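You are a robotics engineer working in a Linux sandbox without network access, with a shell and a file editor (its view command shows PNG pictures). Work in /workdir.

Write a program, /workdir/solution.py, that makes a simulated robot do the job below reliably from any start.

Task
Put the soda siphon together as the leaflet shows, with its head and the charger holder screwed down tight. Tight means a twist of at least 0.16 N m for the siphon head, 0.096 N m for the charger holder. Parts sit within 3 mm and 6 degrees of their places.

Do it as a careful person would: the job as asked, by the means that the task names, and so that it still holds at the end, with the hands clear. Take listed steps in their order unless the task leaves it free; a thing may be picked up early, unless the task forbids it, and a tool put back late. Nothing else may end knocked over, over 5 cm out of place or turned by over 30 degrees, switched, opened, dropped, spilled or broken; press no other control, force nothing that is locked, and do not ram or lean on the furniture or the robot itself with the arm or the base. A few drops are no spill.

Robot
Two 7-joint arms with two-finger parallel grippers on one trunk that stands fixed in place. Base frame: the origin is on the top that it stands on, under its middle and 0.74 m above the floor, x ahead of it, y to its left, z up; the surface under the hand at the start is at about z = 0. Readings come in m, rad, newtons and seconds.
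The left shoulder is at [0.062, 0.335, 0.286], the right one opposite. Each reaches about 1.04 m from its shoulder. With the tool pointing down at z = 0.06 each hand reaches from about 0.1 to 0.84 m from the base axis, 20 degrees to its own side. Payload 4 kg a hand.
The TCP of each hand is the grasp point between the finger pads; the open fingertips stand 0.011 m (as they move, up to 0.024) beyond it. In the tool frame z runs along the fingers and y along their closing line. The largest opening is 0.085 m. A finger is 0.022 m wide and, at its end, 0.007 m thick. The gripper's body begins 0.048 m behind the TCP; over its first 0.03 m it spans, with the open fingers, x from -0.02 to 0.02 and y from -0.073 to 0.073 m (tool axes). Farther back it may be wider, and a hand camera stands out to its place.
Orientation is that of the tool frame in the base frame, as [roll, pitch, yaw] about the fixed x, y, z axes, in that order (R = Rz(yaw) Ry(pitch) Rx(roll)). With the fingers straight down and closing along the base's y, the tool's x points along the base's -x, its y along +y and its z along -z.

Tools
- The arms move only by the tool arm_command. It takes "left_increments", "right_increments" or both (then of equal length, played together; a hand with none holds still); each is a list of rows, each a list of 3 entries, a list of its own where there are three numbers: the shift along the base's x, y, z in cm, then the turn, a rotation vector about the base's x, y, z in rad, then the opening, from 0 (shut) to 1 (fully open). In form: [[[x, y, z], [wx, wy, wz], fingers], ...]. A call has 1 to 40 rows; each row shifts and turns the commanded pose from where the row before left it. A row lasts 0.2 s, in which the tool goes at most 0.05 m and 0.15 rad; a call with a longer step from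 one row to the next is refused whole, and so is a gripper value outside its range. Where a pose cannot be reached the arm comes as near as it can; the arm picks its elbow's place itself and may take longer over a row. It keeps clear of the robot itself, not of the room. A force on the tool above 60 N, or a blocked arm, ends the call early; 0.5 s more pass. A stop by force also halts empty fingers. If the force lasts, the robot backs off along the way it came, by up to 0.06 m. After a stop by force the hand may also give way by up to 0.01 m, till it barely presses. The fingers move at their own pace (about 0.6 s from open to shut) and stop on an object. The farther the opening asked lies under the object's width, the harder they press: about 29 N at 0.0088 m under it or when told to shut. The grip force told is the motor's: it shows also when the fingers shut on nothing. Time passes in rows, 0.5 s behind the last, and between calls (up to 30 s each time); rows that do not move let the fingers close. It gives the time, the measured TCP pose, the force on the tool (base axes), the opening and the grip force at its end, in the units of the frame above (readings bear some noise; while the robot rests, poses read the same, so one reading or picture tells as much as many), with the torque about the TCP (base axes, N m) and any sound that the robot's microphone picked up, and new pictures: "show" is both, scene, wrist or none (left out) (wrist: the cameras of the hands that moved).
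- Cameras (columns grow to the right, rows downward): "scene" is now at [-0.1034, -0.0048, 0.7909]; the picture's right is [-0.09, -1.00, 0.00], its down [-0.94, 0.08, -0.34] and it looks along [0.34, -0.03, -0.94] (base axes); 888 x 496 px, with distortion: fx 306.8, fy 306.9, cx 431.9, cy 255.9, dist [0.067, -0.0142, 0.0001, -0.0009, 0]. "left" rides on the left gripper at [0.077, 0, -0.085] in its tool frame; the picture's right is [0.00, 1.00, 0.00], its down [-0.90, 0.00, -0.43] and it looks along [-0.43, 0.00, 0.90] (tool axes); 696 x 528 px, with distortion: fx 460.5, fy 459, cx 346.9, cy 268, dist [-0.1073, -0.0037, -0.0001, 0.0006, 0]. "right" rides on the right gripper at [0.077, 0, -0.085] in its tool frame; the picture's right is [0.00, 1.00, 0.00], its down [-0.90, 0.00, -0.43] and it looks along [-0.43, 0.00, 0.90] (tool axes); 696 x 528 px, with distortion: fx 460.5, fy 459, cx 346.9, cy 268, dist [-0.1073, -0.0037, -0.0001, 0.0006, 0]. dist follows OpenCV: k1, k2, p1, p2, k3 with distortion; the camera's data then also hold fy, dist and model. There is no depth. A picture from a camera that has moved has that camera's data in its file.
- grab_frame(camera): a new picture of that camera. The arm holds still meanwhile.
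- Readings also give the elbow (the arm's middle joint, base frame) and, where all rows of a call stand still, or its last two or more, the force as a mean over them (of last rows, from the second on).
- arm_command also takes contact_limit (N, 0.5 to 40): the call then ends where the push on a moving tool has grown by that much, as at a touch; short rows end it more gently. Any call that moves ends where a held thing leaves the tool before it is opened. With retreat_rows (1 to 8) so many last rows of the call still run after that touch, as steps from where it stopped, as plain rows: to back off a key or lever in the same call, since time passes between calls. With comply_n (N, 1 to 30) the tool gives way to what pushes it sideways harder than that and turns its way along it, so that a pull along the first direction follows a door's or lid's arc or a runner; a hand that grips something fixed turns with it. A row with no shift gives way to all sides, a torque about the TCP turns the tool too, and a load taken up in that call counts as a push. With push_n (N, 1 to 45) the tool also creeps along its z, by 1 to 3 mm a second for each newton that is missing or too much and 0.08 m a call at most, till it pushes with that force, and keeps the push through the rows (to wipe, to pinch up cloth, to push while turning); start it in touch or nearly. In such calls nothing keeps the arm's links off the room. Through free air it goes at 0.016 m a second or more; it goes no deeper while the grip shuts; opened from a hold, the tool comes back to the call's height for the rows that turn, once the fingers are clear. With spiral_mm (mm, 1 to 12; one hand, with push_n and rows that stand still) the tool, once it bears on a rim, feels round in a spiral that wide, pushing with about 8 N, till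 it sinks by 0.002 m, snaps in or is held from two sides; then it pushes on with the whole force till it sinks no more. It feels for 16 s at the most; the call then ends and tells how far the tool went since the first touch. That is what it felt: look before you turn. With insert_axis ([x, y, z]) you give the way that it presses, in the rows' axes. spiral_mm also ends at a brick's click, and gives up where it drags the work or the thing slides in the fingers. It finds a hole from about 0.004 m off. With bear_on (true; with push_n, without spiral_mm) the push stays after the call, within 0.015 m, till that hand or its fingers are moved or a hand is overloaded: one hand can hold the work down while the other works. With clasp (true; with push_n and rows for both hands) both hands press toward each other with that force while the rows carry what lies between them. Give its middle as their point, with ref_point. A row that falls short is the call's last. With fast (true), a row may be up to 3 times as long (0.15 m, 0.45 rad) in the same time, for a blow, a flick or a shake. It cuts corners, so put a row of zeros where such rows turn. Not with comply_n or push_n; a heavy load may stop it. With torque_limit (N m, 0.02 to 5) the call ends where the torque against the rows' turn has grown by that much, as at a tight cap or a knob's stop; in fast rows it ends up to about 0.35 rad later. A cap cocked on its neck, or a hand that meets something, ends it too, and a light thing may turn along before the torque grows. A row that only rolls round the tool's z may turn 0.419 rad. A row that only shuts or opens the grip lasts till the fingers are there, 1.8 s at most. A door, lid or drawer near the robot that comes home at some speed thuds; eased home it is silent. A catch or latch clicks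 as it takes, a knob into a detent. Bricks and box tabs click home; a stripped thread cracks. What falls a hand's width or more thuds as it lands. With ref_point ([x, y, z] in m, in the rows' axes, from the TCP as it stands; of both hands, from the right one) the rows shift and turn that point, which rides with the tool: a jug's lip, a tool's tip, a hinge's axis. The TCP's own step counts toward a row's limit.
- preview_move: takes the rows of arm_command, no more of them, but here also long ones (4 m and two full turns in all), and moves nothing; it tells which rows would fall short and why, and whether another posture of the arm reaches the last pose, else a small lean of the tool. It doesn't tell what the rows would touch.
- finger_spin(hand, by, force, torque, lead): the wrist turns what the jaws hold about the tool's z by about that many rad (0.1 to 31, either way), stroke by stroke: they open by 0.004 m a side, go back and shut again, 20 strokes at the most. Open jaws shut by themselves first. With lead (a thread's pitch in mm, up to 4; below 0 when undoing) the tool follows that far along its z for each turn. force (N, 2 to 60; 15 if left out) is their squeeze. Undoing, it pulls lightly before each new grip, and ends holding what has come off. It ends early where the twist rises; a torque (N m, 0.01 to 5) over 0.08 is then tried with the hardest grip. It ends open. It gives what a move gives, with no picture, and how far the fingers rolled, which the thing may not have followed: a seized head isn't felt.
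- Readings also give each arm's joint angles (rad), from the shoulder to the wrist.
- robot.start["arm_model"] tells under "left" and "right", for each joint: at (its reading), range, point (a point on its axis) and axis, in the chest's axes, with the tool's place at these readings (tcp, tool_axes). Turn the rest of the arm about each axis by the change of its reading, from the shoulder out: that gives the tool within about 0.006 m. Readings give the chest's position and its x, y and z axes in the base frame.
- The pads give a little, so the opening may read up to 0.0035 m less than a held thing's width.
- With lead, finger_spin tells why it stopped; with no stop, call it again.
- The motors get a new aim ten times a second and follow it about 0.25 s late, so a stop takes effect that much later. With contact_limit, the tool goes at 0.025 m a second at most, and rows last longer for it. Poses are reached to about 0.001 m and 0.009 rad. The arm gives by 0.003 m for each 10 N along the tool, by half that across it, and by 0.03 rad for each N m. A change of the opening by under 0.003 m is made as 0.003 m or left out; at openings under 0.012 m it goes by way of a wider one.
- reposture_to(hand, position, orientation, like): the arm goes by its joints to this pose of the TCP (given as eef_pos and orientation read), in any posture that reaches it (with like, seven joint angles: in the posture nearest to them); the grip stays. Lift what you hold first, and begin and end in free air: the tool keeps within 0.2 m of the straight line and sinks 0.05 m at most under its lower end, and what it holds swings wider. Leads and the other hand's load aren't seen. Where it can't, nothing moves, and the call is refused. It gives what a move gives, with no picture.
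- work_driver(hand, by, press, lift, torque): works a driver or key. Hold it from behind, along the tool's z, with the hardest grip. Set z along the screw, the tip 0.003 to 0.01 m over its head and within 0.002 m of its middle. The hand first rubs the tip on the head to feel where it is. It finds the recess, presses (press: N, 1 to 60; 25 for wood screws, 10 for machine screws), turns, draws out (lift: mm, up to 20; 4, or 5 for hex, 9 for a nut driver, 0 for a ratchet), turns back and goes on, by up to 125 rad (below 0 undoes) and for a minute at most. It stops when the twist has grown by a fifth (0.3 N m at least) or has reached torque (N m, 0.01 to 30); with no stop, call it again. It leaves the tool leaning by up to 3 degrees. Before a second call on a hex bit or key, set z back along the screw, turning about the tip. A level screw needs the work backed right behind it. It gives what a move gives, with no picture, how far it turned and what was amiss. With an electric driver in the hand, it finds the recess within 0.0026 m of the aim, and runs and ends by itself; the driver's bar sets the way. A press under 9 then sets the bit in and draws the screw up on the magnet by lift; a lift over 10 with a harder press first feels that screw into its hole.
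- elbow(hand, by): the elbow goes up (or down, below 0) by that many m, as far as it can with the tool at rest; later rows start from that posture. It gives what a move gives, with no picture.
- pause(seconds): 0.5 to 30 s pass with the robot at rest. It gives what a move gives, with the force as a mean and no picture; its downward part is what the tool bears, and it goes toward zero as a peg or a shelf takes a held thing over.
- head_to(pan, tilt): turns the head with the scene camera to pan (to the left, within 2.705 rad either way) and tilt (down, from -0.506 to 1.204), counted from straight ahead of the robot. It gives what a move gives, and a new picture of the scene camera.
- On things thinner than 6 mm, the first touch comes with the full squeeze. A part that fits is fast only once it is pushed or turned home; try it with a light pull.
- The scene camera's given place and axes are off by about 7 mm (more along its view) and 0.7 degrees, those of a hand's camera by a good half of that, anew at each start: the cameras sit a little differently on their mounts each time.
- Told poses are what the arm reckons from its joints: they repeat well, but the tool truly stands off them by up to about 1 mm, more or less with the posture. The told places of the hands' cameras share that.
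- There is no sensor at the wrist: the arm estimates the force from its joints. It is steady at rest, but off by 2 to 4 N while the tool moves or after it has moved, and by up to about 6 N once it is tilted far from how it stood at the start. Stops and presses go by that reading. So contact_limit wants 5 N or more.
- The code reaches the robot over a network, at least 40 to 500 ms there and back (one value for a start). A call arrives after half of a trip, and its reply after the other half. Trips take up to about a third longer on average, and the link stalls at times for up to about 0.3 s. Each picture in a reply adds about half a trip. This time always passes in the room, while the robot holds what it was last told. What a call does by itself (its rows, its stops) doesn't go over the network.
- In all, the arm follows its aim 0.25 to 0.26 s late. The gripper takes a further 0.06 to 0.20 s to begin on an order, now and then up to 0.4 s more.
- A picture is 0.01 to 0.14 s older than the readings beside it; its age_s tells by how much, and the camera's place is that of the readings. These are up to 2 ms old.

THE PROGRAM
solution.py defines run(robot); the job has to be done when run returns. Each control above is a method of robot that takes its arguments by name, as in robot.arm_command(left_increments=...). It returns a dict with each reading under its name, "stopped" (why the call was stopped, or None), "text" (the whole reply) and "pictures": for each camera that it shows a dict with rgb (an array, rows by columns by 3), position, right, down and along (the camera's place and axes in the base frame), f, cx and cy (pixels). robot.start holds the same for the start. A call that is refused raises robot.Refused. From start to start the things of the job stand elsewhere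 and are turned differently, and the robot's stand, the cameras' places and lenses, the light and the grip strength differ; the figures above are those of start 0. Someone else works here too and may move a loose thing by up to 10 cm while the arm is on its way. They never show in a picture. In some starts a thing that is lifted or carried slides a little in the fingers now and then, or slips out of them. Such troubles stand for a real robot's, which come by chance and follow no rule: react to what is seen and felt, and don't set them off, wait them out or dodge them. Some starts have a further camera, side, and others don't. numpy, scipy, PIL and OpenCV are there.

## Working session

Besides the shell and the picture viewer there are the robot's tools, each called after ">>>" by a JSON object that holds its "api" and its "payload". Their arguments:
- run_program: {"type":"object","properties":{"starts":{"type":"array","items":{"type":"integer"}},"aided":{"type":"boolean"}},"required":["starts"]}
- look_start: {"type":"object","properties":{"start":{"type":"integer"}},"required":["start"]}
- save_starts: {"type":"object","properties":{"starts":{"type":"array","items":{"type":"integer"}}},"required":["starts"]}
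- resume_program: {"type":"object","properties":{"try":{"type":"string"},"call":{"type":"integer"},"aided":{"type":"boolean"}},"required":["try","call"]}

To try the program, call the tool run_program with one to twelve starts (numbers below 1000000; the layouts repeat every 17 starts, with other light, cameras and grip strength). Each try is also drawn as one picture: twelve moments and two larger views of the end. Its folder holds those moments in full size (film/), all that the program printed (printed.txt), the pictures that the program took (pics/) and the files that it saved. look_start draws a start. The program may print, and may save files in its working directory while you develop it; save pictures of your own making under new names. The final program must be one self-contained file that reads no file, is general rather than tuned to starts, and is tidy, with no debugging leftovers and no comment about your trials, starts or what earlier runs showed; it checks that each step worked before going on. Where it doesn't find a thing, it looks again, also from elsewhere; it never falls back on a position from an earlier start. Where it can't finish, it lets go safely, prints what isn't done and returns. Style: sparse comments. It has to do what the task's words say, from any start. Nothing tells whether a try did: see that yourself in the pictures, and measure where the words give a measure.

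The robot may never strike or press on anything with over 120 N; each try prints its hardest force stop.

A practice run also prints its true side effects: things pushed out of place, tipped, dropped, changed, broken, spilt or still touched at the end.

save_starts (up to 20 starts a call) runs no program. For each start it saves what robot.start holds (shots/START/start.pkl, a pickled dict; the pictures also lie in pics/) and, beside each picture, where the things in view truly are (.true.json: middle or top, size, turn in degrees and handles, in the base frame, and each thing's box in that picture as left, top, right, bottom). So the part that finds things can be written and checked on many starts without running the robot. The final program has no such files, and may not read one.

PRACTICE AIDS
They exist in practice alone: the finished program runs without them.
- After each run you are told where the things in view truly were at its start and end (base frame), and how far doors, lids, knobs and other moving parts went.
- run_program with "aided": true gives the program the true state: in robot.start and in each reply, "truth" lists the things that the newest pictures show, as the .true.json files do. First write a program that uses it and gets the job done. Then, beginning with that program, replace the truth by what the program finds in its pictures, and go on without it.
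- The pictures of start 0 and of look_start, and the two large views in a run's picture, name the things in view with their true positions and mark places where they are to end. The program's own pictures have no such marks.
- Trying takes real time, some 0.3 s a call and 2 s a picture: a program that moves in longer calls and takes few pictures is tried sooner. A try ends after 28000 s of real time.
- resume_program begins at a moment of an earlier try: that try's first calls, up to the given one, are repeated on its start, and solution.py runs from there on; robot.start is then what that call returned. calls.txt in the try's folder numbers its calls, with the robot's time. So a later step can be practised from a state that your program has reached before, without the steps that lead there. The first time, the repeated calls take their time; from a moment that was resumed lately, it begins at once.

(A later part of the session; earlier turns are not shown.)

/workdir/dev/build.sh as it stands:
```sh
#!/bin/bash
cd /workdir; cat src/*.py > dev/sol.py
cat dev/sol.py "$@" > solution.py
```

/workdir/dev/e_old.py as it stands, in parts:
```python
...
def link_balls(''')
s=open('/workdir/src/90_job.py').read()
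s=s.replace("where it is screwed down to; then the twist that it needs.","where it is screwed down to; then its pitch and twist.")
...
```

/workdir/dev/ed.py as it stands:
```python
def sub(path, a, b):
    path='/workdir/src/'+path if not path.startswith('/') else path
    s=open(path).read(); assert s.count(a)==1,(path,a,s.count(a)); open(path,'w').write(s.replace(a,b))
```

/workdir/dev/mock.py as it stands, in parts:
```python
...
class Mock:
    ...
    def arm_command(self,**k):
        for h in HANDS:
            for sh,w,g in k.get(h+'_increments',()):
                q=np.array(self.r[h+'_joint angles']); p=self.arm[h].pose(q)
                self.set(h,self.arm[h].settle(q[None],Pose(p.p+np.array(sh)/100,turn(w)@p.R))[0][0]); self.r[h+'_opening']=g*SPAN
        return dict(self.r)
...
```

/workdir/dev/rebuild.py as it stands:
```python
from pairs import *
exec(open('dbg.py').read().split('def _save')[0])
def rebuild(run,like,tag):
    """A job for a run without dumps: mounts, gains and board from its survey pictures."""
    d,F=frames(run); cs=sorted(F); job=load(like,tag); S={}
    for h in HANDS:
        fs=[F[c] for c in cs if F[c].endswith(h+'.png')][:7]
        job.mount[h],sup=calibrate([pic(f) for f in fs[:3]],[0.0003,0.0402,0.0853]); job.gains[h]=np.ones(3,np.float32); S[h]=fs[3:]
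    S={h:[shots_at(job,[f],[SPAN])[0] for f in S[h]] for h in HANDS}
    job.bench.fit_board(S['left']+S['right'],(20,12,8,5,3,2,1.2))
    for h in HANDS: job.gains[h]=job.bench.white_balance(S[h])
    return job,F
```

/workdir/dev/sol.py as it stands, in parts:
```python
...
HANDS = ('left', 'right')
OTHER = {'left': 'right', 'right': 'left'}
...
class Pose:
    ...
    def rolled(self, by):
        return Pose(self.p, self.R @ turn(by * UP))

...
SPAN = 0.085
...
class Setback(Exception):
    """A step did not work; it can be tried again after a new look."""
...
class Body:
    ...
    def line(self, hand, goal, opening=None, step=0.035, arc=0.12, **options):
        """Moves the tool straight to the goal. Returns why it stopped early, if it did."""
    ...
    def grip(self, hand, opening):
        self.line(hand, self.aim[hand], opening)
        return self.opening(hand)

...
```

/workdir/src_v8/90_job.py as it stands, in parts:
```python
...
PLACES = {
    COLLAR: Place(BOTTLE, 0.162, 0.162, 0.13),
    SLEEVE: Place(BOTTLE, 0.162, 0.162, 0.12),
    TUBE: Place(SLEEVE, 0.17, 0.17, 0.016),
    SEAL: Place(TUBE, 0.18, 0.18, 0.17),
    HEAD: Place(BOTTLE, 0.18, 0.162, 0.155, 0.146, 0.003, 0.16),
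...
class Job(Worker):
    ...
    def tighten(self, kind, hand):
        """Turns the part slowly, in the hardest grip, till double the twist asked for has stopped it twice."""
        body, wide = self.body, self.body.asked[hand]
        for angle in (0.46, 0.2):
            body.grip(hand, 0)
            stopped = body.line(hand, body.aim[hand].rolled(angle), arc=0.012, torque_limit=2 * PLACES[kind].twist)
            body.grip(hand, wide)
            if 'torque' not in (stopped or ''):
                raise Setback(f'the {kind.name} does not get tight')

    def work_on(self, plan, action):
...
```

```bash
cd /workdir; grep -B12 -A14 "does not get tight" runs/032_start148/printed.txt | cut -c1-210 | head -60; cat > dev/x9.py <<'EOF'

def run(robot):
    S=robot.start; np.set_printoptions(precision=3,suppress=True,linewidth=170)
    hand=max(HANDS,key=lambda h:S[h+'_eef_pos'][2]); o=OTHER[hand]; wide=S[hand+'_opening']
    def cmd(roll,op,n=1,**k):
        r=robot.arm_command(**{hand+'_increments':[[[0,0,0],[0,0,-roll],op/SPAN]]*n},**k)
        print(f"{roll*n:.3f} {op:.3f} t {r['clock']:.1f} yaw {r[hand+'_orientation'][2]:.3f} M",r[hand+'_moment'],'F',r[hand+'_contact_force'],'w',r[hand+'_opening'],r[hand+'_finger_force'],'| other M',r[o+'_moment'],r[o+'_opening'],r[o+'_finger_force'],(r['stopped'] or '')[:70],r.get('sound') or '')
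        return r
    for n in (38,17,17,17):
        cmd(0,0); cmd(0.012,0,n,torque_limit=0.32); cmd(0,wide)
    cmd(0,0)
    for i in range(8): cmd(0.012,0,1)
    cmd(0,wide)
EOF
dev/build.sh dev/x9.py
```

```text
   spin 1 None 6.283 4 tcp [ 0.321 -0.071  0.24 ] None t 446.4
    inspect head [  0.1   0.4 151.8] tilt 0.3 spin 61 sup 0.63
   spin 1 None 6.283 4 tcp [ 0.322 -0.071  0.237] None t 480.3
    inspect head [  0.6   0.9 148.7] tilt 0.3 spin 61 sup 0.64
   spin 1 None 6.283 4 tcp [ 0.323 -0.07   0.235] None t 515.2
    inspect head [  0.4   0.6 145.9] tilt 0.2 spin 77 sup 0.65
   spin 1 the twist at the wrist rose to the torque asked for 0.035 2 tcp [ 0.323 -0.07   0.235] None t 528.4
    inspect head [  0.2   0.2 145.8] tilt 0.4 spin 87 sup 0.58
   spin 1 the twist at the wrist rose to the torque asked for 0.035 2 tcp [ 0.324 -0.07   0.234] None t 541.5
    inspect head [ -0.1   0.3 145.9] tilt 0.3 spin 62 sup 0.64
  reach head right lean 0.0 spare 0.022 cost 0.3 t 545.4
      ! arm_command stopped in row 3 (right hand): the torque grew by the amount asked; the commanded pose is now the measured one sound None t 560.5
SETBACK Setback the head does not get tight t 573.3 calls 287 ['screw', 'work_on', 'tighten']
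  reach bottle left lean 80.0 spare 0.025 cost 9.3 t 573.3
  reach head right lean 0.0 spare 0.02 cost 0.1 t 587.3
    inspect head [  0.3   0.2 146. ] tilt 0.4 spin 61 sup 0.67
   spin 1 the twist at the wrist rose to the torque asked for 0.908 2 tcp [ 0.323 -0.069  0.234] None t 611.2
    inspect head [  0.1   0.7 145.8] tilt 0.4 spin 58 sup 0.59
   spin 1 the twist at the wrist rose to the torque asked for 0.489 2 tcp [ 0.323 -0.068  0.234] None t 626.2
    inspect head [ -0.2  -0.2 146.1] tilt 0.4 spin 63 sup 0.63
  reach head right lean 0.0 spare 0.022 cost 0.3 t 629.9
      ! arm_command stopped in row 4 (right hand): the torque grew by the amount asked; the commanded pose is now the measured one sound None t 643.4
SETBACK Setback the head does not get tight t 655.5 calls 325 ['screw', 'work_on', 'tighten']
  reach bottle left lean 80.0 spare 0.025 cost 9.3 t 655.5
  reach head right lean 0.0 spare 0.02 cost 0.1 t 670.1
    inspect head [ -0.    0.2 146. ] tilt 0.4 spin 61 sup 0.67
   spin 1 the twist at the wrist rose to the torque asked for 6.056 6 tcp [ 0.323 -0.068  0.234] None t 724.8
    inspect head [  0.1   0.1 146. ] tilt 0.6 spin 62 sup 0.70
   spin 1 the twist at the wrist rose to the torque asked for 0.367 2 tcp [ 0.323 -0.068  0.234] None t 739.3
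    inspect head [  0.1   0.5 145.6] tilt 0.5 spin 62 sup 0.67
  reach head right lean 0.0 spare 0.022 cost 0.6 t 743.1
      ! arm_command stopped in row 20 (right hand): the torque grew by the amount asked; the commanded pose is now the measured one sound None t 758.7
      ! arm_command stopped in row 3 (right hand): the torque grew by the amount asked; the commanded pose is now the measured one sound None t 763.0
    inspect head [ -0.1  -0.3 145.7] tilt 0.1 spin 62 sup 0.62
    presence head 0.72
DUMP head 788.0 calls 372
  reach charger right lean 12.0 spare 0.02 cost 0.9 t 788.0
```

>>> {"api": "resume_program", "payload": {"try": "035_start211", "call": 288}}

```text
start 211: the program ran to its end; ended at 558 s after 22 calls; force stops 0; side effects: siphon bottle is still touched; picture: runs/036_start211/film.png
truly, at the start (base frame, m): siphon bottle middle [0.174, 0.041, 0.087], turned -140.0 degrees; neck collar middle [0.261, 0.375, 0.015], turned -35.0 degrees; level sleeve middle [0.305, 0.211, 0.034], turned -8.0 degrees; riser tube middle [0.337, 0.282, 0.091], turned -90.0 degrees; rubber seal middle [0.218, 0.298, 0.014], turned -73.0 degrees; soda charger middle [0.398, -0.308, 0.042], turned -32.0 degrees; siphon head middle [0.224, -0.102, 0.034], turned 36.0 degrees; charger holder middle [0.223, -0.356, 0.027], turned -136.0 degrees; green work board middle [0.357, 0.022, 0.035], turned -90.0 degrees
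truly, at the end (base frame, m): siphon bottle middle [0.309, 0.068, 0.09], turned -145.0 degrees; neck collar middle [0.31, 0.068, 0.145], turned 15.0 degrees; level sleeve middle [0.309, 0.068, 0.154], turned -3.0 degrees; riser tube middle [0.31, 0.068, 0.107], turned -126.0 degrees; soda charger middle [0.398, -0.308, 0.042], turned -32.0 degrees; siphon head middle [0.306, 0.067, 0.194], turned -161.0 degrees; charger holder middle [0.223, -0.356, 0.027], turned -136.0 degrees; green work board middle [0.357, 0.022, 0.035], turned -90.0 degrees; siphon leaflet middle [0.634, -0.255, 0.133], turned -91.0 degrees
 [0.13, -0.4, 0.2] F [-1.7, -0.3, -0.3] w 0.0513 23.8 | other M [-0.13, -0.19, -0.33] 0.0595 25.2  
0.000 0.075 t 539.1 yaw -2.901 M [0.17, -0.42, 0.16] F [-1.7, -0.2, -0.8] w 0.0748 0.0 | other M [-0.17, -0.17, -0.64] 0.0595 25.1  
0.000 0.000 t 540.9 yaw -2.903 M [0.17, -0.44, 0.16] F [-2.1, 0.6, 0.7] w 0.0513 25.8 | other M [-0.01, -0.07, -0.39] 0.0595 25.5  
0.204 0.000 t 542.9 yaw -2.957 M [0.22, -0.24, 0.0] F [-0.1, -0.5, -0.2] w 0.0507 24.7 | other M [-0.29, -0.59, -0.57] 0.0595 25.5 stopped in row 7 (left hand): the torque grew by the amount asked; the 
0.000 0.075 t 544.0 yaw -2.957 M [0.18, -0.37, 0.1] F [-0.9, -0.4, -1.0] w 0.0755 0.2 | other M [-0.34, -0.22, -0.29] 0.0595 25.0  
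0.000 0.000 t 545.8 yaw -2.957 M [0.29, -0.34, 0.08] F [-1.0, 0.2, 0.7] w 0.0507 25.7 | other M [-0.27, -0.17, -0.64] 0.0595 25.2  
0.204 0.000 t 547.1 yaw -2.965 M [0.04, -0.41, 0.21] F [-1.0, -0.1, -0.6] w 0.0507 25.4 | other M [-0.43, -0.29, -0.39] 0.0595 25.1 stopped in row 3 (left hand): the torque grew by the amount asked; the 
0.000 0.075 t 548.4 yaw -2.965 M [0.07, -0.37, 0.19] F [-1.2, 0.4, -0.5] w 0.0755 0.0 | other M [-0.35, -0.35, -0.73] 0.0595 25.4  
0.000 0.000 t 550.1 yaw -2.965 M [0.17, -0.5, 0.13] F [-1.4, 0.7, 0.7] w 0.0507 26.1 | other M [-0.21, -0.22, -0.37] 0.0595 25.4  
0.012 0.000 t 551.0 yaw -2.969 M [-0.05, -0.37, 0.35] F [-1.1, -0.2, -0.4] w 0.0507 25.3 | other M [-0.24, -0.37, -0.55] 0.0595 25.6  
0.012 0.000 t 551.8 yaw -2.976 M [0.1, -0.33, 0.5] F [-0.9, -0.5, -0.1] w 0.0507 25.9 | other M [-0.35, -0.52, -0.67] 0.0595 24.8  
0.012 0.000 t 552.7 yaw -2.983 M [0.14, -0.48, 0.61] F [-1.5, -0.3, 0.2] w 0.0513 26.3 | other M [-0.29, -0.32, -0.79] 0.0595 25.4  
0.012 0.000 t 553.6 yaw -2.997 M [0.24, -0.46, 0.55] F [-1.5, -0.5, -0.1] w 0.0513 25.4 | other M [-0.25, -0.33, -0.86] 0.0592 25.3  
0.012 0.000 t 554.4 yaw -3.011 M [0.34, -0.46, 0.58] F [-0.7, -1.5, 0.5] w 0.0513 25.4 | other M [-0.2, -0.35, -0.84] 0.0592 24.8  
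0.012 0.000 t 555.3 yaw -3.025 M [0.25, -0.45, 0.68] F [-1.3, -1.3, -0.1] w 0.0513 25.5 | other M [-0.29, -0.34, -0.71] 0.0592 24.8  
0.012 0.000 t 556.1 yaw -3.040 M [0.09, -0.37, 0.43] F [-0.6, -1.1, -0.4] w 0.0513 25.6 | other M [-0.24, -0.25, -0.63] 0.0588 24.3  
0.012 0.000 t 557.0 yaw -3.047 M [0.21, -0.44, 0.44] F [-2.1, -2.7, -0.9] w 0.0513 26.1 | other M [-0.25, -0.27, -0.69] 0.0588 24.5  
0.000 0.075 t 558.3 yaw -3.058 M [0.32, -0.29, 0.18] F [-1.1, -0.1, -2.2] w 0.0751 0.0 | other M [-0.06, -0.29, -0.51] 0.0588 23.7
```

```bash
cd /workdir; cut -c1-200 runs/036_start211/printed.txt | head -9; for r in 146 149 152; do grep -B4 -A10 "does not get tight" runs/032_start$r/printed.txt | cut -c1-150 | grep -v inspect; echo; done
```

```text
0.000 0.000 t 526.9 yaw -2.667 M [0.09, -0.23, 0.14] F [-1.0, 0.8, 0.8] w 0.052 26.3 | other M [-0.1, -0.13, -0.42] 0.0595 25.6  
0.456 0.000 t 528.6 yaw -2.704 M [0.21, -0.34, 0.09] F [-1.4, 0.7, 1.9] w 0.052 25.9 | other M [-0.3, -0.03, -0.39] 0.0595 25.3 stopped in row 4 (left hand): the torque grew by the amount asked; the 
0.000 0.075 t 529.6 yaw -2.704 M [0.12, -0.38, 0.17] F [-1.3, 0.4, 0.8] w 0.0755 0.2 | other M [-0.19, -0.12, -0.41] 0.0595 26.0  
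0.000 0.000 t 531.4 yaw -2.704 M [0.03, -0.35, 0.1] F [-0.8, 0.0, 0.8] w 0.052 25.7 | other M [-0.32, -0.38, -0.3] 0.0595 25.6  
0.204 0.000 t 537.9 yaw -2.901 M [0.13, -0.4, 0.2] F [-1.7, -0.3, -0.3] w 0.0513 23.8 | other M [-0.13, -0.19, -0.33] 0.0595 25.2  
0.000 0.075 t 539.1 yaw -2.901 M [0.17, -0.42, 0.16] F [-1.7, -0.2, -0.8] w 0.0748 0.0 | other M [-0.17, -0.17, -0.64] 0.0595 25.1  
0.000 0.000 t 540.9 yaw -2.903 M [0.17, -0.44, 0.16] F [-2.1, 0.6, 0.7] w 0.0513 25.8 | other M [-0.01, -0.07, -0.39] 0.0595 25.5  
0.204 0.000 t 542.9 yaw -2.957 M [0.22, -0.24, 0.0] F [-0.1, -0.5, -0.2] w 0.0507 24.7 | other M [-0.29, -0.59, -0.57] 0.0595 25.5 stopped in row 7 (left hand): the torque grew by the amount asked; th
0.000 0.075 t 544.0 yaw -2.957 M [0.18, -0.37, 0.1] F [-0.9, -0.4, -1.0] w 0.0755 0.2 | other M [-0.34, -0.22, -0.29] 0.0595 25.0  
   spin 1 the twist at the wrist rose to the torque asked for 0.035 2 tcp [0.306 0.07  0.233] None t 502.5
  reach head right lean 0.0 spare 0.022 cost 0.8 t 506.2
      ! arm_command stopped in row 6 (right hand): the torque grew by the amount asked; the commanded pose is now the measured one sound None t 524.2
SETBACK Setback the head does not get tight t 537.6 calls 289 ['screw', 'work_on', 'tighten']
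  reach bottle left lean 80.0 spare 0.025 cost 9.4 t 537.6
  reach head right lean 0.0 spare 0.02 cost 0.3 t 554.9
   spin 1 the twist at the wrist rose to the torque asked for 0.035 2 tcp [0.305 0.071 0.233] None t 576.9
   spin 1 the twist at the wrist rose to the torque asked for 0.367 2 tcp [0.305 0.071 0.232] None t 590.2
  reach head right lean 0.0 spare 0.022 cost 0.5 t 593.5
      ! arm_command stopped in row 3 (right hand): the torque grew by the amount asked; the commanded pose is now the measured one sound None t 602.9
      ! arm_command stopped in row 3 (right hand): the torque grew by the amount asked; the commanded pose is now the measured one sound None t 606.9

   spin 1 the twist at the wrist rose to the torque asked for 0.035 2 tcp [ 0.319 -0.149  0.233] None t 652.9
  reach head right lean 0.0 spare 0.022 cost 0.3 t 656.2
      ! arm_command stopped in row 6 (right hand): the torque grew by the amount asked; the commanded pose is now the measured one sound None t 669.4
SETBACK Setback the head does not get tight t 681.6 calls 390 ['screw', 'work_on', 'tighten']
  reach bottle left lean 80.0 spare 0.025 cost 9.3 t 681.6
  reach head right lean 0.0 spare 0.02 cost 0.1 t 694.8
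   spin 1 the twist at the wrist rose to the torque asked for 0.0 2 tcp [ 0.319 -0.148  0.233] None t 714.3
   spin 1 the twist at the wrist rose to the torque asked for 0.035 2 tcp [ 0.319 -0.147  0.233] None t 727.1
  reach head right lean 0.0 spare 0.022 cost 0.3 t 730.5
      ! arm_command stopped in row 21 (right hand): the torque grew by the amount asked; the commanded pose is now the measured one sound None t 746.8
      ! arm_command stopped in row 3 (right hand): the torque grew by the amount asked; the commanded pose is now the measured one sound None t 750.8

   spin 1 the twist at the wrist rose to the torque asked for 0.035 2 tcp [0.323 0.024 0.233] None t 568.1
  reach head right lean 0.0 spare 0.022 cost 0.4 t 572.0
      ! arm_command stopped in row 15 (right hand): the torque grew by the amount asked; the commanded pose is now the measured one sound None t 586.9
SETBACK Setback the head does not get tight t 602.1 calls 300 ['screw', 'work_on', 'tighten']
  reach bottle left lean 80.0 spare 0.025 cost 9.3 t 602.1
  reach head right lean 0.0 spare 0.02 cost 0.2 t 618.0
   spin 1 the twist at the wrist rose to the torque asked for 0.035 2 tcp [0.325 0.025 0.233] None t 639.8
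   spin 1 the twist at the wrist rose to the torque asked for 0.0 2 tcp [0.325 0.025 0.233] None t 652.9
  reach head right lean 0.0 spare 0.022 cost 0.3 t 656.7
      ! arm_command stopped in row 3 (right hand): the torque grew by the amount asked; the commanded pose is now the measured one sound None t 668.1
      ! arm_command stopped in row 3 (right hand): the torque grew by the amount asked; the commanded pose is now the measured one sound None t 672.5
```

```bash
cd /workdir; cat > /tmp/e.py <<'EOF'
from ed import sub
sub('90_job.py','''        """Turns the part slowly, in the hardest grip, till double the twist asked for has stopped it twice."""
        body, wide = self.body, self.body.asked[hand]
        for angle in (0.46, 0.2):
            body.grip(hand, 0)
            stopped = body.line(hand, body.aim[hand].rolled(angle), arc=0.012, torque_limit=2 * PLACES[kind].twist)
            body.grip(hand, wide)
            if 'torque' not in (stopped or ''):
                raise Setback(f'the {kind.name} does not get tight')
''','''        """Turns the part in slow strokes, in the hardest grip, till double the twist asked for has stopped it twice."""
        body, wide, stops = self.body, self.body.asked[hand], 0
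        for _ in range(6):
            body.grip(hand, 0)
            stopped = body.line(hand, body.aim[hand].rolled(0.11), arc=0.012, torque_limit=2 * PLACES[kind].twist)
            body.grip(hand, wide)
            stops += 'torque' in (stopped or '')
            if stops == 2:
                return
        raise Setback(f'the {kind.name} does not get tight')
''')
EOF
PYTHONPATH=dev python3 /tmp/e.py; cat > dev/x9.py <<'EOF'

def run(robot):
    S=robot.start; np.set_printoptions(precision=3,suppress=True,linewidth=170)
    hand=max(HANDS,key=lambda h:S[h+'_eef_pos'][2]); wide=S[hand+'_opening']
    def cmd(roll,op,n=1,**k):
        return robot.arm_command(**{hand+'_increments':[[[0,0,0],[0,0,-roll],op/SPAN]]*n},**k)
    y0=y=S[hand+'_orientation'][2]; out=[]
    for i in range(14):
        cmd(0,0); r=cmd(0.011,0,10,torque_limit=0.32); cmd(0,wide)
        out.append((r['stopped'] or 'none')[11:17]); y=r[hand+'_orientation'][2]
        if y0-y>0.25: cmd(-0.05,wide,5)
    print('tight head',out); out=[]
    for i in range(14):
        r=cmd(0.011,wide,10,torque_limit=0.32); out.append((r['stopped'] or 'none')[11:17] or '-')
        if y0-r[hand+'_orientation'][2]>0.25: cmd(-0.05,wide,6)
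    print('free hand',out); out=[]
    for i in range(10):
        r=cmd(0.011,wide,10,torque_limit=0.16); out.append((r['stopped'] or 'none')[11:17] or '-')
        if y0-r[hand+'_orientation'][2]>0.25: cmd(-0.05,wide,6)
    print('free hand, half the limit',out)
EOF
dev/build.sh dev/x9.py
```

```text
(no output)
```

>>> {"api": "resume_program", "payload": {"try": "035_start211", "call": 288}}

```text
start 211: the program ran to its end; ended at 680 s after 76 calls; force stops 0; side effects: siphon bottle is still touched; picture: runs/037_start211/film.png
truly, at the start (base frame, m): siphon bottle middle [0.174, 0.041, 0.087], turned -140.0 degrees; neck collar middle [0.261, 0.375, 0.015], turned -35.0 degrees; level sleeve middle [0.305, 0.211, 0.034], turned -8.0 degrees; riser tube middle [0.337, 0.282, 0.091], turned -90.0 degrees; rubber seal middle [0.218, 0.298, 0.014], turned -73.0 degrees; soda charger middle [0.398, -0.308, 0.042], turned -32.0 degrees; siphon head middle [0.224, -0.102, 0.034], turned 36.0 degrees; charger holder middle [0.223, -0.356, 0.027], turned -136.0 degrees; green work board middle [0.357, 0.022, 0.035], turned -90.0 degrees
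truly, at the end (base frame, m): siphon bottle middle [0.31, 0.068, 0.09], turned -145.0 degrees; neck collar middle [0.31, 0.068, 0.145], turned 15.0 degrees; soda charger middle [0.398, -0.308, 0.042], turned -32.0 degrees; siphon head middle [0.307, 0.067, 0.194], turned -161.0 degrees; charger holder middle [0.223, -0.356, 0.027], turned -136.0 degrees; green work board middle [0.357, 0.022, 0.035], turned -90.0 degrees; siphon leaflet middle [0.634, -0.255, 0.133], turned -91.0 degrees
tight head ['row 4 ', '', '', 'row 6 ', 'row 4 ', 'row 3 ', '', '', 'row 3 ', 'row 4 ', 'row 4 ', 'row 4 ', 'row 3 ', 'row 4 ']
free hand ['-', '-', '-', '-', '-', '-', '-', '-', '-', '-', '-', '-', '-', '-']
free hand, half the limit ['row 8 ', '-', '-', '-', 'row 8 ', '-', 'row 3 ', '-', '-', 'row 5 ']
```

```bash
cd /workdir; cp -r src src_v9; dev/build.sh; python3 -c "import solution"; python3 dev/unused.py; wc solution.py; ls dev | head -100; cat dev/build.sh
```

```text
unused ['run']
outline {'eye'}
attrs []
undefined set()
long [(392, 136), (401, 136), (1104, 139), (1225, 139), (1361, 144), (1512, 137), (1566, 143), (1759, 139), (1784, 144), (2030, 136), (2048, 136)]
  2213  13447 114647 solution.py
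ba.py
boards.pkl
build.sh
col.pkl
dbg.py
dims.json
dims_a.json
e.py
e_old.py
ed.py
final_v8.py
findov.py
geo.py
lib0.py
mc.pkl
mc2.pkl
mc2.txt
mock.py
mounts.pkl
mounts_a.pkl
mounts_ba.pkl
off.py
ov.py
ovs.py
pairs.py
poses.pkl
poses_a.pkl
rebuild.py
sb.sh
sheet.py
sol.py
t1.py
t10.py
t11.py
t12.py
t13.py
t14.py
t15.py
t16.py
t17.py
t18.py
t19.py
t2.py
t20.py
t21.py
t22.py
t23.py
t24.py
t25.py
t26.py
t27.py
t28.py
t29.py
t3.py
t30.py
t31.py
t32.py
t33.py
t34.py
t35.py
t36.py
t37.py
t38.py
t39.pkl
t39.py
t4.py
t40.py
t41.py
t5.py
t6.py
t7.py
t8.py
t9.py
t_b.py
t_board.py
t_cal.py
t_col.py
t_det.py
t_grasp.py
t_init.py
t_ov.py
t_p2.py
t_plan.py
unused.py
vis.py
x1.py
x2.py
x3.py
x4.py
x5.py
x6.py
x7.py
x8.py
x9.py
xl.py
xlib.py
#!/bin/bash
cd /workdir; cat src/*.py > dev/sol.py
cat dev/sol.py "$@" > solution.py
```

```bash
cd /workdir; diff dev/final_v8.py solution.py; cd dev; timeout 250 python3 t40.py 2>&1 | tail -15
```

```text
435c435,436
< STANDS = Shape(rod((-20, 260, 0), (-20, 260, 69), 11), rod((-20, -260, 0), (-20, -260, 40), 14.5))
---
> STAND_OF = {TUBE: rod((-20, 260, 0), (-20, 260, 69), 11), CHARGER: rod((-20, -260, 0), (-20, -260, 40), 14.5)}
> STANDS = Shape(*STAND_OF.values())
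942a944,952
> def colour_step(shot, kind, pose, others):
>     """How sharply the part's colour ends at its outline."""
>     _, uv, normals, _ = shot.outline(kind.shape.at(pose), pose.map(kind.body.middle), others)
>     if len(uv) < 6:
>         return 0.0
>     inner, outer = (sample(colour_map(shot, kind.colour), uv + side * normals) for side in (-2.5, 2.5))
>     return float(np.abs(inner - outer).mean())
> 
> 
1076a1087,1089
>         if kind is CHARGER:
>             # Its polished rim mirrors the table and gives poor edges.
>             found.support += 0.5 * max(0, *(colour_step(shot, kind, found.pose, others) - 0.5 for shot in shots))
1210c1223,1224
<         hull, others = found.pose.map(kind.hull), self.things(kind) + (Shape() if kind in (TUBE, CHARGER) else STANDS.at(self.board))
---
>         stands = Shape(*[stand for part, stand in STAND_OF.items() if part is not kind or found.pose.axis[2] < 0.9])
>         hull, others = found.pose.map(kind.hull), self.things(kind) + stands.at(self.board)
1236a1251,1258
>     def lose(self, kind, shots=()):
>         """Gives up a part's pose. Unless the pictures show the part anew, that place is noted as a mirage."""
>         pose = self.remove(kind)
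>         self.lost[kind] = pose.p
>         self.spot([kind], shots)
>         if kind in self.lost:
>             self.mirages[kind].append(pose.map(kind.body.middle))
> 
1514c1536
<             self.bench.lost[kind] = self.bench.remove(kind).p
---
>             self.bench.lose(kind)
1517,1519c1539
<         self.bench.mirages[kind].append(self.bench.pose(kind).map(kind.body.middle))
<         self.bench.lost[kind] = self.bench.remove(kind).p
<         self.bench.spot([kind], [shot])
---
>         self.bench.lose(kind, [shot])
2084,2086c2104,2106
<         """Turns the part slowly, in the hardest grip, till double the twist asked for has stopped it twice."""
<         body, wide = self.body, self.body.asked[hand]
<         for angle in (0.46, 0.2):
---
>         """Turns the part in slow strokes, in the hardest grip, till double the twist asked for has stopped it twice."""
>         body, wide, stops = self.body, self.body.asked[hand], 0
>         for _ in range(6):
2088c2108
<             stopped = body.line(hand, body.aim[hand].rolled(angle), arc=0.012, torque_limit=2 * PLACES[kind].twist)
---
>             stopped = body.line(hand, body.aim[hand].rolled(0.11), arc=0.012, torque_limit=2 * PLACES[kind].twist)
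2090,2091c2110,2113
<             if 'torque' not in (stopped or ''):
<                 raise Setback(f'the {kind.name} does not get tight')
---
>             stops += 'torque' in (stopped or '')
>             if stops == 2:
>                 return
>         raise Setback(f'the {kind.name} does not get tight')
627 True 0.41 ([-1.4, -0.0, 0.4], 5) [([-1.3, -0.1, -0.0], 4), ([0.2, 0.8, 0.0], 1)]
630 True 0.42 ([-1.8, -0.4, 0.3], 6) [([-1.8, -0.3, 0.1], 6), ([-1.0, 0.2, 0.1], 5)]
633 True 0.42 ([1.1, 1.3, 1.5], 8) [([1.9, -0.5, 0.2], 2), ([1.6, 0.4, 0.7], 4)]
636 True 0.4 ([-0.3, 1.6, 1.3], 4) [([-1.7, -0.2, -0.0], 3), ([-0.3, 2.4, 0.1], 172)]
639 True 0.4 ([0.8, 0.3, -0.1], 1) [([0.7, 0.3, -0.1], 1), ([0.8, 0.3, -0.2], 1)]
654 True 0.41 ([-0.8, -2.3, -0.0], 5) [None, ([-0.3, -2.3, -0.1], 4)]
657 False 0.42 ([-0.4, -1.1, -0.0], 5) []
660 True 0.4 ([0.7, -1.1, -0.1], 0) [([0.8, -1.3, 0.0], 1), ([0.9, -1.4, -0.2], 0)]
672 True 0.4 ([0.9, -0.8, 0.1], 1) [([0.9, -0.6, 0.0], 1), ([0.8, -0.6, 0.0], 1)]
684 True 0.47 ([-1.6, 0.2, 0.3], 2) [None, ([-1.2, -1.5, 0.1], 2)]
723 True 0.4 ([2.2, -2.9, 0.9], 5) [([1.6, -2.3, 0.5], 3), ([1.6, -2.2, 0.5], 4)]
726 True 0.42 ([2.2, -3.0, 0.7], 5) [([2.3, -3.2, 0.5], 3), ([2.2, -3.0, 0.4], 3)]
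729 True 0.35 ([0.7, -1.9, 0.7], 4) [([0.9, -2.3, 0.3], 2), ([0.6, -0.5, 1.2], 6)]
732 True 0.46 ([-1.0, -4.2, 0.5], 4) [([-1.0, -4.3, 0.4], 4), ([-1.1, -4.1, 0.4], 4)]
741 True 0.37 ([1.1, -2.5, 0.6], 4) [([1.1, -2.5, 0.5], 3), ([0.0, -0.0, 1.7], 9)]
```

>>> {"api": "run_program", "payload": {"starts": [216,217,218,219,220,221,222,223,224,225,226,227]}}

```text
start 216: the program ran to its end; ended at 916 s after 457 calls; force stops 0; side effects: none; picture: runs/038_start216/film.png
truly, at the start (base frame, m): siphon bottle middle [0.07, -0.196, 0.081], turned 47.0 degrees; neck collar middle [0.099, 0.205, 0.006], turned -176.0 degrees; level sleeve middle [0.229, 0.261, 0.034], turned 103.0 degrees; riser tube middle [0.287, 0.282, 0.091], turned -90.0 degrees; rubber seal middle [0.219, 0.381, 0.014], turned 5.0 degrees; soda charger middle [0.348, -0.294, 0.042], turned -118.0 degrees; siphon head middle [0.171, 0.046, 0.034], turned -38.0 degrees; charger holder middle [0.257, -0.343, 0.027], turned -60.0 degrees; green work board middle [0.307, 0.022, 0.035], turned -90.0 degrees; siphon leaflet middle [0.577, -0.368, 0.133], turned -90.0 degrees
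truly, at the end (base frame, m): siphon bottle middle [0.323, -0.072, 0.09], turned 44.0 degrees; neck collar middle [0.322, -0.072, 0.145], turned 63.0 degrees; siphon head middle [0.326, -0.073, 0.194], turned -24.0 degrees; charger holder middle [0.323, -0.072, 0.248], turned -62.0 degrees
The siphon is put together, with head and charger holder tight.

start 217: the program ran to its end; ended at 890 s after 436 calls; force stops 0; side effects: none; picture: runs/038_start217/film.png
truly, at the start (base frame, m): siphon bottle middle [0.101, -0.23, 0.085], turned -87.0 degrees; neck collar middle [0.199, 0.228, 0.015], turned -56.0 degrees; level sleeve middle [0.189, 0.306, 0.034], turned 110.0 degrees; riser tube middle [0.277, 0.203, 0.091], turned -89.0 degrees; rubber seal middle [0.252, -0.003, 0.014], turned -11.0 degrees; soda charger middle [0.293, -0.348, 0.042], turned 30.0 degrees; siphon head middle [0.114, -0.003, 0.025], turned -162.0 degrees; charger holder middle [0.222, -0.426, 0.027], turned -9.0 degrees; siphon leaflet middle [0.577, -0.441, 0.133], turned -90.0 degrees; green work board middle [0.301, -0.056, 0.035], turned -89.0 degrees
truly, at the end (base frame, m): siphon bottle middle [0.319, -0.148, 0.09], turned -76.0 degrees; neck collar middle [0.319, -0.149, 0.145], turned -10.0 degrees; siphon head middle [0.322, -0.148, 0.194], turned 5.0 degrees; charger holder middle [0.319, -0.148, 0.248], turned -135.0 degrees
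The siphon is put together, with head and charger holder tight.

start 218: the program ran to its end; ended at 1035 s after 422 calls; force stops 0; side effects: none; picture: runs/038_start218/film.png
truly, at the start (base frame, m): siphon bottle middle [0.16, -0.046, 0.085], turned -87.0 degrees; neck collar middle [0.259, -0.114, 0.015], turned 67.0 degrees; level sleeve middle [0.161, -0.126, 0.025], turned 152.0 degrees; riser tube middle [0.337, 0.132, 0.091], turned -90.0 degrees; rubber seal middle [0.217, 0.265, 0.014], turned -121.0 degrees; soda charger middle [0.325, -0.27, 0.042], turned -23.0 degrees; siphon head middle [0.167, -0.275, 0.025], turned -124.0 degrees; charger holder middle [0.312, -0.322, 0.027], turned -7.0 degrees; green work board middle [0.357, -0.128, 0.035], turned -90.0 degrees
truly, at the end (base frame, m): siphon bottle middle [0.313, 0.01, 0.09], turned -92.0 degrees; neck collar middle [0.312, 0.01, 0.145], turned 104.0 degrees; siphon head middle [0.31, 0.011, 0.194], turned 154.0 degrees; charger holder middle [0.313, 0.01, 0.248], turned -130.0 degrees
The siphon is put together, with head and charger holder tight.

start 219: the program ran to its end; ended at 896 s after 463 calls; force stops 0; side effects: none; picture: runs/038_start219/film.png
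truly, at the start (base frame, m): siphon bottle middle [0.246, -0.112, 0.09], turned -57.0 degrees; neck collar middle [0.228, 0.028, 0.015], turned -48.0 degrees; level sleeve middle [0.187, 0.123, 0.034], turned -54.0 degrees; riser tube middle [0.287, 0.182, 0.091], turned -90.0 degrees; rubber seal middle [0.204, 0.272, 0.014], turned -131.0 degrees; soda charger middle [0.336, -0.347, 0.042], turned 104.0 degrees; siphon head middle [0.103, -0.104, 0.025], turned -103.0 degrees; charger holder middle [0.212, -0.221, 0.027], turned 145.0 degrees; green work board middle [0.307, -0.078, 0.035], turned -90.0 degrees
truly, at the end (base frame, m): siphon bottle middle [0.249, -0.111, 0.09], turned -61.0 degrees; neck collar middle [0.249, -0.111, 0.145], turned -82.0 degrees; siphon head middle [0.251, -0.108, 0.194], turned 66.0 degrees; charger holder middle [0.249, -0.111, 0.248], turned 121.0 degrees
The siphon is put together, with head and charger holder tight.

start 220: the program ran to its end; ended at 848 s after 434 calls; force stops 0; side effects: none; picture: runs/038_start220/film.png
truly, at the start (base frame, m): siphon bottle middle [0.224, 0.182, 0.09], turned -21.0 degrees; neck collar middle [0.232, 0.386, 0.015], turned -159.0 degrees; level sleeve middle [0.105, 0.092, 0.025], turned 70.0 degrees; riser tube middle [0.287, 0.282, 0.091], turned -90.0 degrees; rubber seal middle [0.221, 0.304, 0.014], turned -22.0 degrees; soda charger middle [0.296, -0.28, 0.042], turned 144.0 degrees; siphon head middle [0.183, -0.176, 0.034], turned 10.0 degrees; charger holder middle [0.145, -0.047, 0.026], turned 96.0 degrees; green work board middle [0.307, 0.022, 0.035], turned -90.0 degrees
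truly, at the end (base frame, m): siphon bottle middle [0.323, 0.021, 0.09], turned -21.0 degrees; neck collar middle [0.322, 0.021, 0.145], turned 4.0 degrees; siphon head middle [0.32, 0.019, 0.194], turned -156.0 degrees; charger holder middle [0.323, 0.021, 0.248], turned -95.0 degrees
The siphon is put together, with head and charger holder tight.

start 221: the program ran to its end; ended at 938 s after 437 calls; force stops 0; side effects: none; picture: runs/038_start221/film.png
truly, at the start (base frame, m): siphon bottle middle [0.237, 0.035, 0.09], turned -127.0 degrees; neck collar middle [0.207, 0.147, 0.015], turned -90.0 degrees; level sleeve middle [0.111, 0.183, 0.017], turned -74.0 degrees; riser tube middle [0.287, 0.282, 0.091], turned -90.0 degrees; rubber seal middle [0.062, 0.227, 0.005], turned -118.0 degrees; soda charger middle [0.265, -0.262, 0.042], turned -79.0 degrees; siphon head middle [0.19, -0.164, 0.034], turned 95.0 degrees; charger holder middle [0.094, 0.003, 0.018], turned 118.0 degrees; green work board middle [0.307, 0.022, 0.035], turned -90.0 degrees
truly, at the end (base frame, m): siphon bottle middle [0.24, 0.038, 0.09], turned -140.0 degrees; neck collar middle [0.24, 0.038, 0.145], turned -115.0 degrees; siphon head middle [0.236, 0.037, 0.194], turned -177.0 degrees; charger holder middle [0.24, 0.038, 0.248], turned -59.0 degrees
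The siphon is put together, with head and charger holder tight.

start 222: the program ran to its end; ended at 869 s after 432 calls; force stops 0; side effects: none; picture: runs/038_start222/film.png
truly, at the start (base frame, m): siphon bottle middle [0.235, 0.03, 0.09], turned -56.0 degrees; neck collar middle [0.134, 0.183, 0.012], turned -91.0 degrees; level sleeve middle [0.253, 0.236, 0.034], turned 102.0 degrees; riser tube middle [0.287, 0.182, 0.091], turned -90.0 degrees; rubber seal middle [0.142, 0.0, 0.012], turned -164.0 degrees; soda charger middle [0.287, -0.434, 0.042], turned 81.0 degrees; siphon head middle [0.18, -0.206, 0.034], turned -131.0 degrees; charger holder middle [0.236, -0.427, 0.027], turned -146.0 degrees; green work board middle [0.307, -0.078, 0.035], turned -90.0 degrees
truly, at the end (base frame, m): siphon bottle middle [0.24, 0.035, 0.09], turned -69.0 degrees; neck collar middle [0.24, 0.035, 0.145], turned -112.0 degrees; siphon head middle [0.237, 0.037, 0.194], turned 147.0 degrees; charger holder middle [0.24, 0.035, 0.248], turned -59.0 degrees
The siphon is put together, with head and charger holder tight.

start 223: the program ran to its end; ended at 1031 s after 457 calls; force stops 0; side effects: none; picture: runs/038_start223/film.png
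truly, at the start (base frame, m): siphon bottle middle [0.126, -0.187, 0.081], turned 178.0 degrees; neck collar middle [0.288, 0.066, 0.015], turned -130.0 degrees; level sleeve middle [0.303, 0.28, 0.034], turned 80.0 degrees; riser tube middle [0.337, 0.182, 0.091], turned -90.0 degrees; rubber seal middle [0.188, 0.141, 0.011], turned -150.0 degrees; soda charger middle [0.312, -0.388, 0.042], turned -143.0 degrees; siphon head middle [0.293, -0.297, 0.034], turned 23.0 degrees; charger holder middle [0.165, -0.087, 0.018], turned -108.0 degrees; green work board middle [0.357, -0.078, 0.035], turned -90.0 degrees; siphon leaflet middle [0.634, -0.432, 0.133], turned -91.0 degrees
truly, at the end (base frame, m): siphon bottle middle [0.386, -0.075, 0.09], turned -179.0 degrees; neck collar middle [0.387, -0.075, 0.145], turned -125.0 degrees; siphon head middle [0.384, -0.073, 0.194], turned 136.0 degrees; charger holder middle [0.386, -0.075, 0.248], turned 137.0 degrees
The siphon is put together, with head and charger holder tight.

start 224: the program ran to its end; ended at 1205 s after 460 calls; force stops 0; side effects: none; picture: runs/038_start224/film.png
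truly, at the start (base frame, m): siphon bottle middle [0.249, 0.017, 0.09], turned 14.0 degrees; neck collar middle [0.091, 0.141, 0.006], turned 98.0 degrees; level sleeve middle [0.163, 0.244, 0.034], turned 100.0 degrees; riser tube middle [0.287, 0.282, 0.091], turned -90.0 degrees; rubber seal middle [0.213, 0.16, 0.014], turned 79.0 degrees; soda charger middle [0.267, -0.315, 0.042], turned -34.0 degrees; siphon head middle [0.12, -0.011, 0.025], turned 117.0 degrees; charger holder middle [0.218, -0.14, 0.027], turned 94.0 degrees; green work board middle [0.307, 0.022, 0.035], turned -90.0 degrees
truly, at the end (base frame, m): siphon bottle middle [0.251, 0.02, 0.09], turned 7.0 degrees; neck collar middle [0.252, 0.02, 0.145], turned 53.0 degrees; siphon head middle [0.253, 0.017, 0.194], turned -54.0 degrees; charger holder middle [0.251, 0.02, 0.248], turned -54.0 degrees
The siphon is put together, with head and charger holder tight.

start 225: the program ran to its end; ended at 917 s after 407 calls; force stops 0; side effects: none; picture: runs/038_start225/film.png
truly, at the start (base frame, m): siphon bottle middle [0.3, 0.028, 0.09], turned -145.0 degrees; neck collar middle [0.286, 0.155, 0.015], turned -88.0 degrees; level sleeve middle [0.073, 0.168, 0.025], turned 102.0 degrees; riser tube middle [0.337, 0.232, 0.091], turned -90.0 degrees; rubber seal middle [0.155, 0.095, 0.005], turned -130.0 degrees; soda charger middle [0.324, -0.148, 0.042], turned -65.0 degrees; siphon head middle [0.153, -0.083, 0.025], turned -107.0 degrees; charger holder middle [0.277, -0.289, 0.027], turned 113.0 degrees; green work board middle [0.357, -0.028, 0.035], turned -90.0 degrees
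truly, at the end (base frame, m): siphon bottle middle [0.301, 0.028, 0.09], turned -148.0 degrees; neck collar middle [0.3, 0.028, 0.145], turned -68.0 degrees; level sleeve middle [0.3, 0.029, 0.154], turned 62.0 degrees; siphon head middle [0.298, 0.031, 0.194], turned 130.0 degrees; charger holder middle [0.301, 0.028, 0.248], turned 74.0 degrees
The siphon is put together, with head and charger holder tight.

start 226: the program ran to its end; ended at 1078 s after 481 calls; force stops 0; side effects: none; picture: runs/038_start226/film.png
truly, at the start (base frame, m): siphon bottle middle [0.211, -0.356, 0.09], turned 99.0 degrees; neck collar middle [0.227, -0.031, 0.015], turned 71.0 degrees; level sleeve middle [0.156, -0.198, 0.025], turned -160.0 degrees; riser tube middle [0.337, 0.132, 0.091], turned -90.0 degrees; rubber seal middle [0.236, 0.146, 0.014], turned 103.0 degrees; soda charger middle [0.432, -0.387, 0.042], turned -114.0 degrees; siphon head middle [0.306, -0.27, 0.034], turned -94.0 degrees; charger holder middle [0.265, -0.483, 0.027], turned -84.0 degrees; siphon leaflet middle [0.637, -0.51, 0.133], turned -90.0 degrees; green work board middle [0.357, -0.128, 0.035], turned -90.0 degrees
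truly, at the end (base frame, m): siphon bottle middle [0.342, -0.023, 0.09], turned 86.0 degrees; neck collar middle [0.342, -0.024, 0.145], turned 79.0 degrees; siphon head middle [0.344, -0.02, 0.194], turned 54.0 degrees; charger holder middle [0.342, -0.023, 0.248], turned -58.0 degrees
The siphon is put together, with head and charger holder tight.

start 227: the program ran to its end; ended at 844 s after 423 calls; force stops 0; side effects: none; picture: runs/038_start227/film.png
truly, at the start (base frame, m): siphon bottle middle [0.24, 0.043, 0.09], turned 167.0 degrees; neck collar middle [0.109, -0.156, 0.006], turned -129.0 degrees; level sleeve middle [0.214, -0.111, 0.034], turned 155.0 degrees; riser tube middle [0.287, 0.182, 0.091], turned -90.0 degrees; rubber seal middle [0.098, 0.027, 0.005], turned 22.0 degrees; soda charger middle [0.367, -0.366, 0.042], turned 93.0 degrees; siphon head middle [0.224, -0.228, 0.034], turned -134.0 degrees; charger holder middle [0.248, -0.454, 0.027], turned 56.0 degrees; siphon leaflet middle [0.582, -0.39, 0.133], turned -91.0 degrees; green work board middle [0.307, -0.078, 0.035], turned -90.0 degrees
truly, at the end (base frame, m): siphon bottle middle [0.24, 0.043, 0.09], turned 168.0 degrees; neck collar middle [0.241, 0.042, 0.145], turned -89.0 degrees; siphon head middle [0.243, 0.04, 0.194], turned -51.0 degrees; charger holder middle [0.24, 0.043, 0.248], turned -35.0 degrees
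The siphon is put together, with head and charger holder tight.
```

```bash
cd /workdir; cp solution.py dev/final_v9.py; for s in 216 217 218 219 220 221 222 223 224 225 226 227; do echo -n "$s: "; cat runs/038_start$s/printed.txt | tr '\n' '|'; echo; done; ls runs/038_start224 runs/038_start224/film
```

```text
216: The siphon is put together, with head and charger holder tight.|
217: The siphon is put together, with head and charger holder tight.|
218: The siphon is put together, with head and charger holder tight.|
219: The siphon is put together, with head and charger holder tight.|
220: The siphon is put together, with head and charger holder tight.|
221: The siphon is put together, with head and charger holder tight.|
222: The siphon is put together, with head and charger holder tight.|
223: The siphon is put together, with head and charger holder tight.|
224: The siphon is put together, with head and charger holder tight.|
225: The siphon is put together, with head and charger holder tight.|
226: The siphon is put together, with head and charger holder tight.|
227: The siphon is put together, with head and charger holder tight.|
runs/038_start224:
calls.txt
film
film.png
pics
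printed.txt
solution.py

runs/038_start224/film:
00_0s.png
01_39s.png
02_98s.png
03_146s.png
04_208s.png
05_300s.png
06_371s.png
07_509s.png
08_703s.png
09_880s.png
10_1039s.png
11_1205s.png
```

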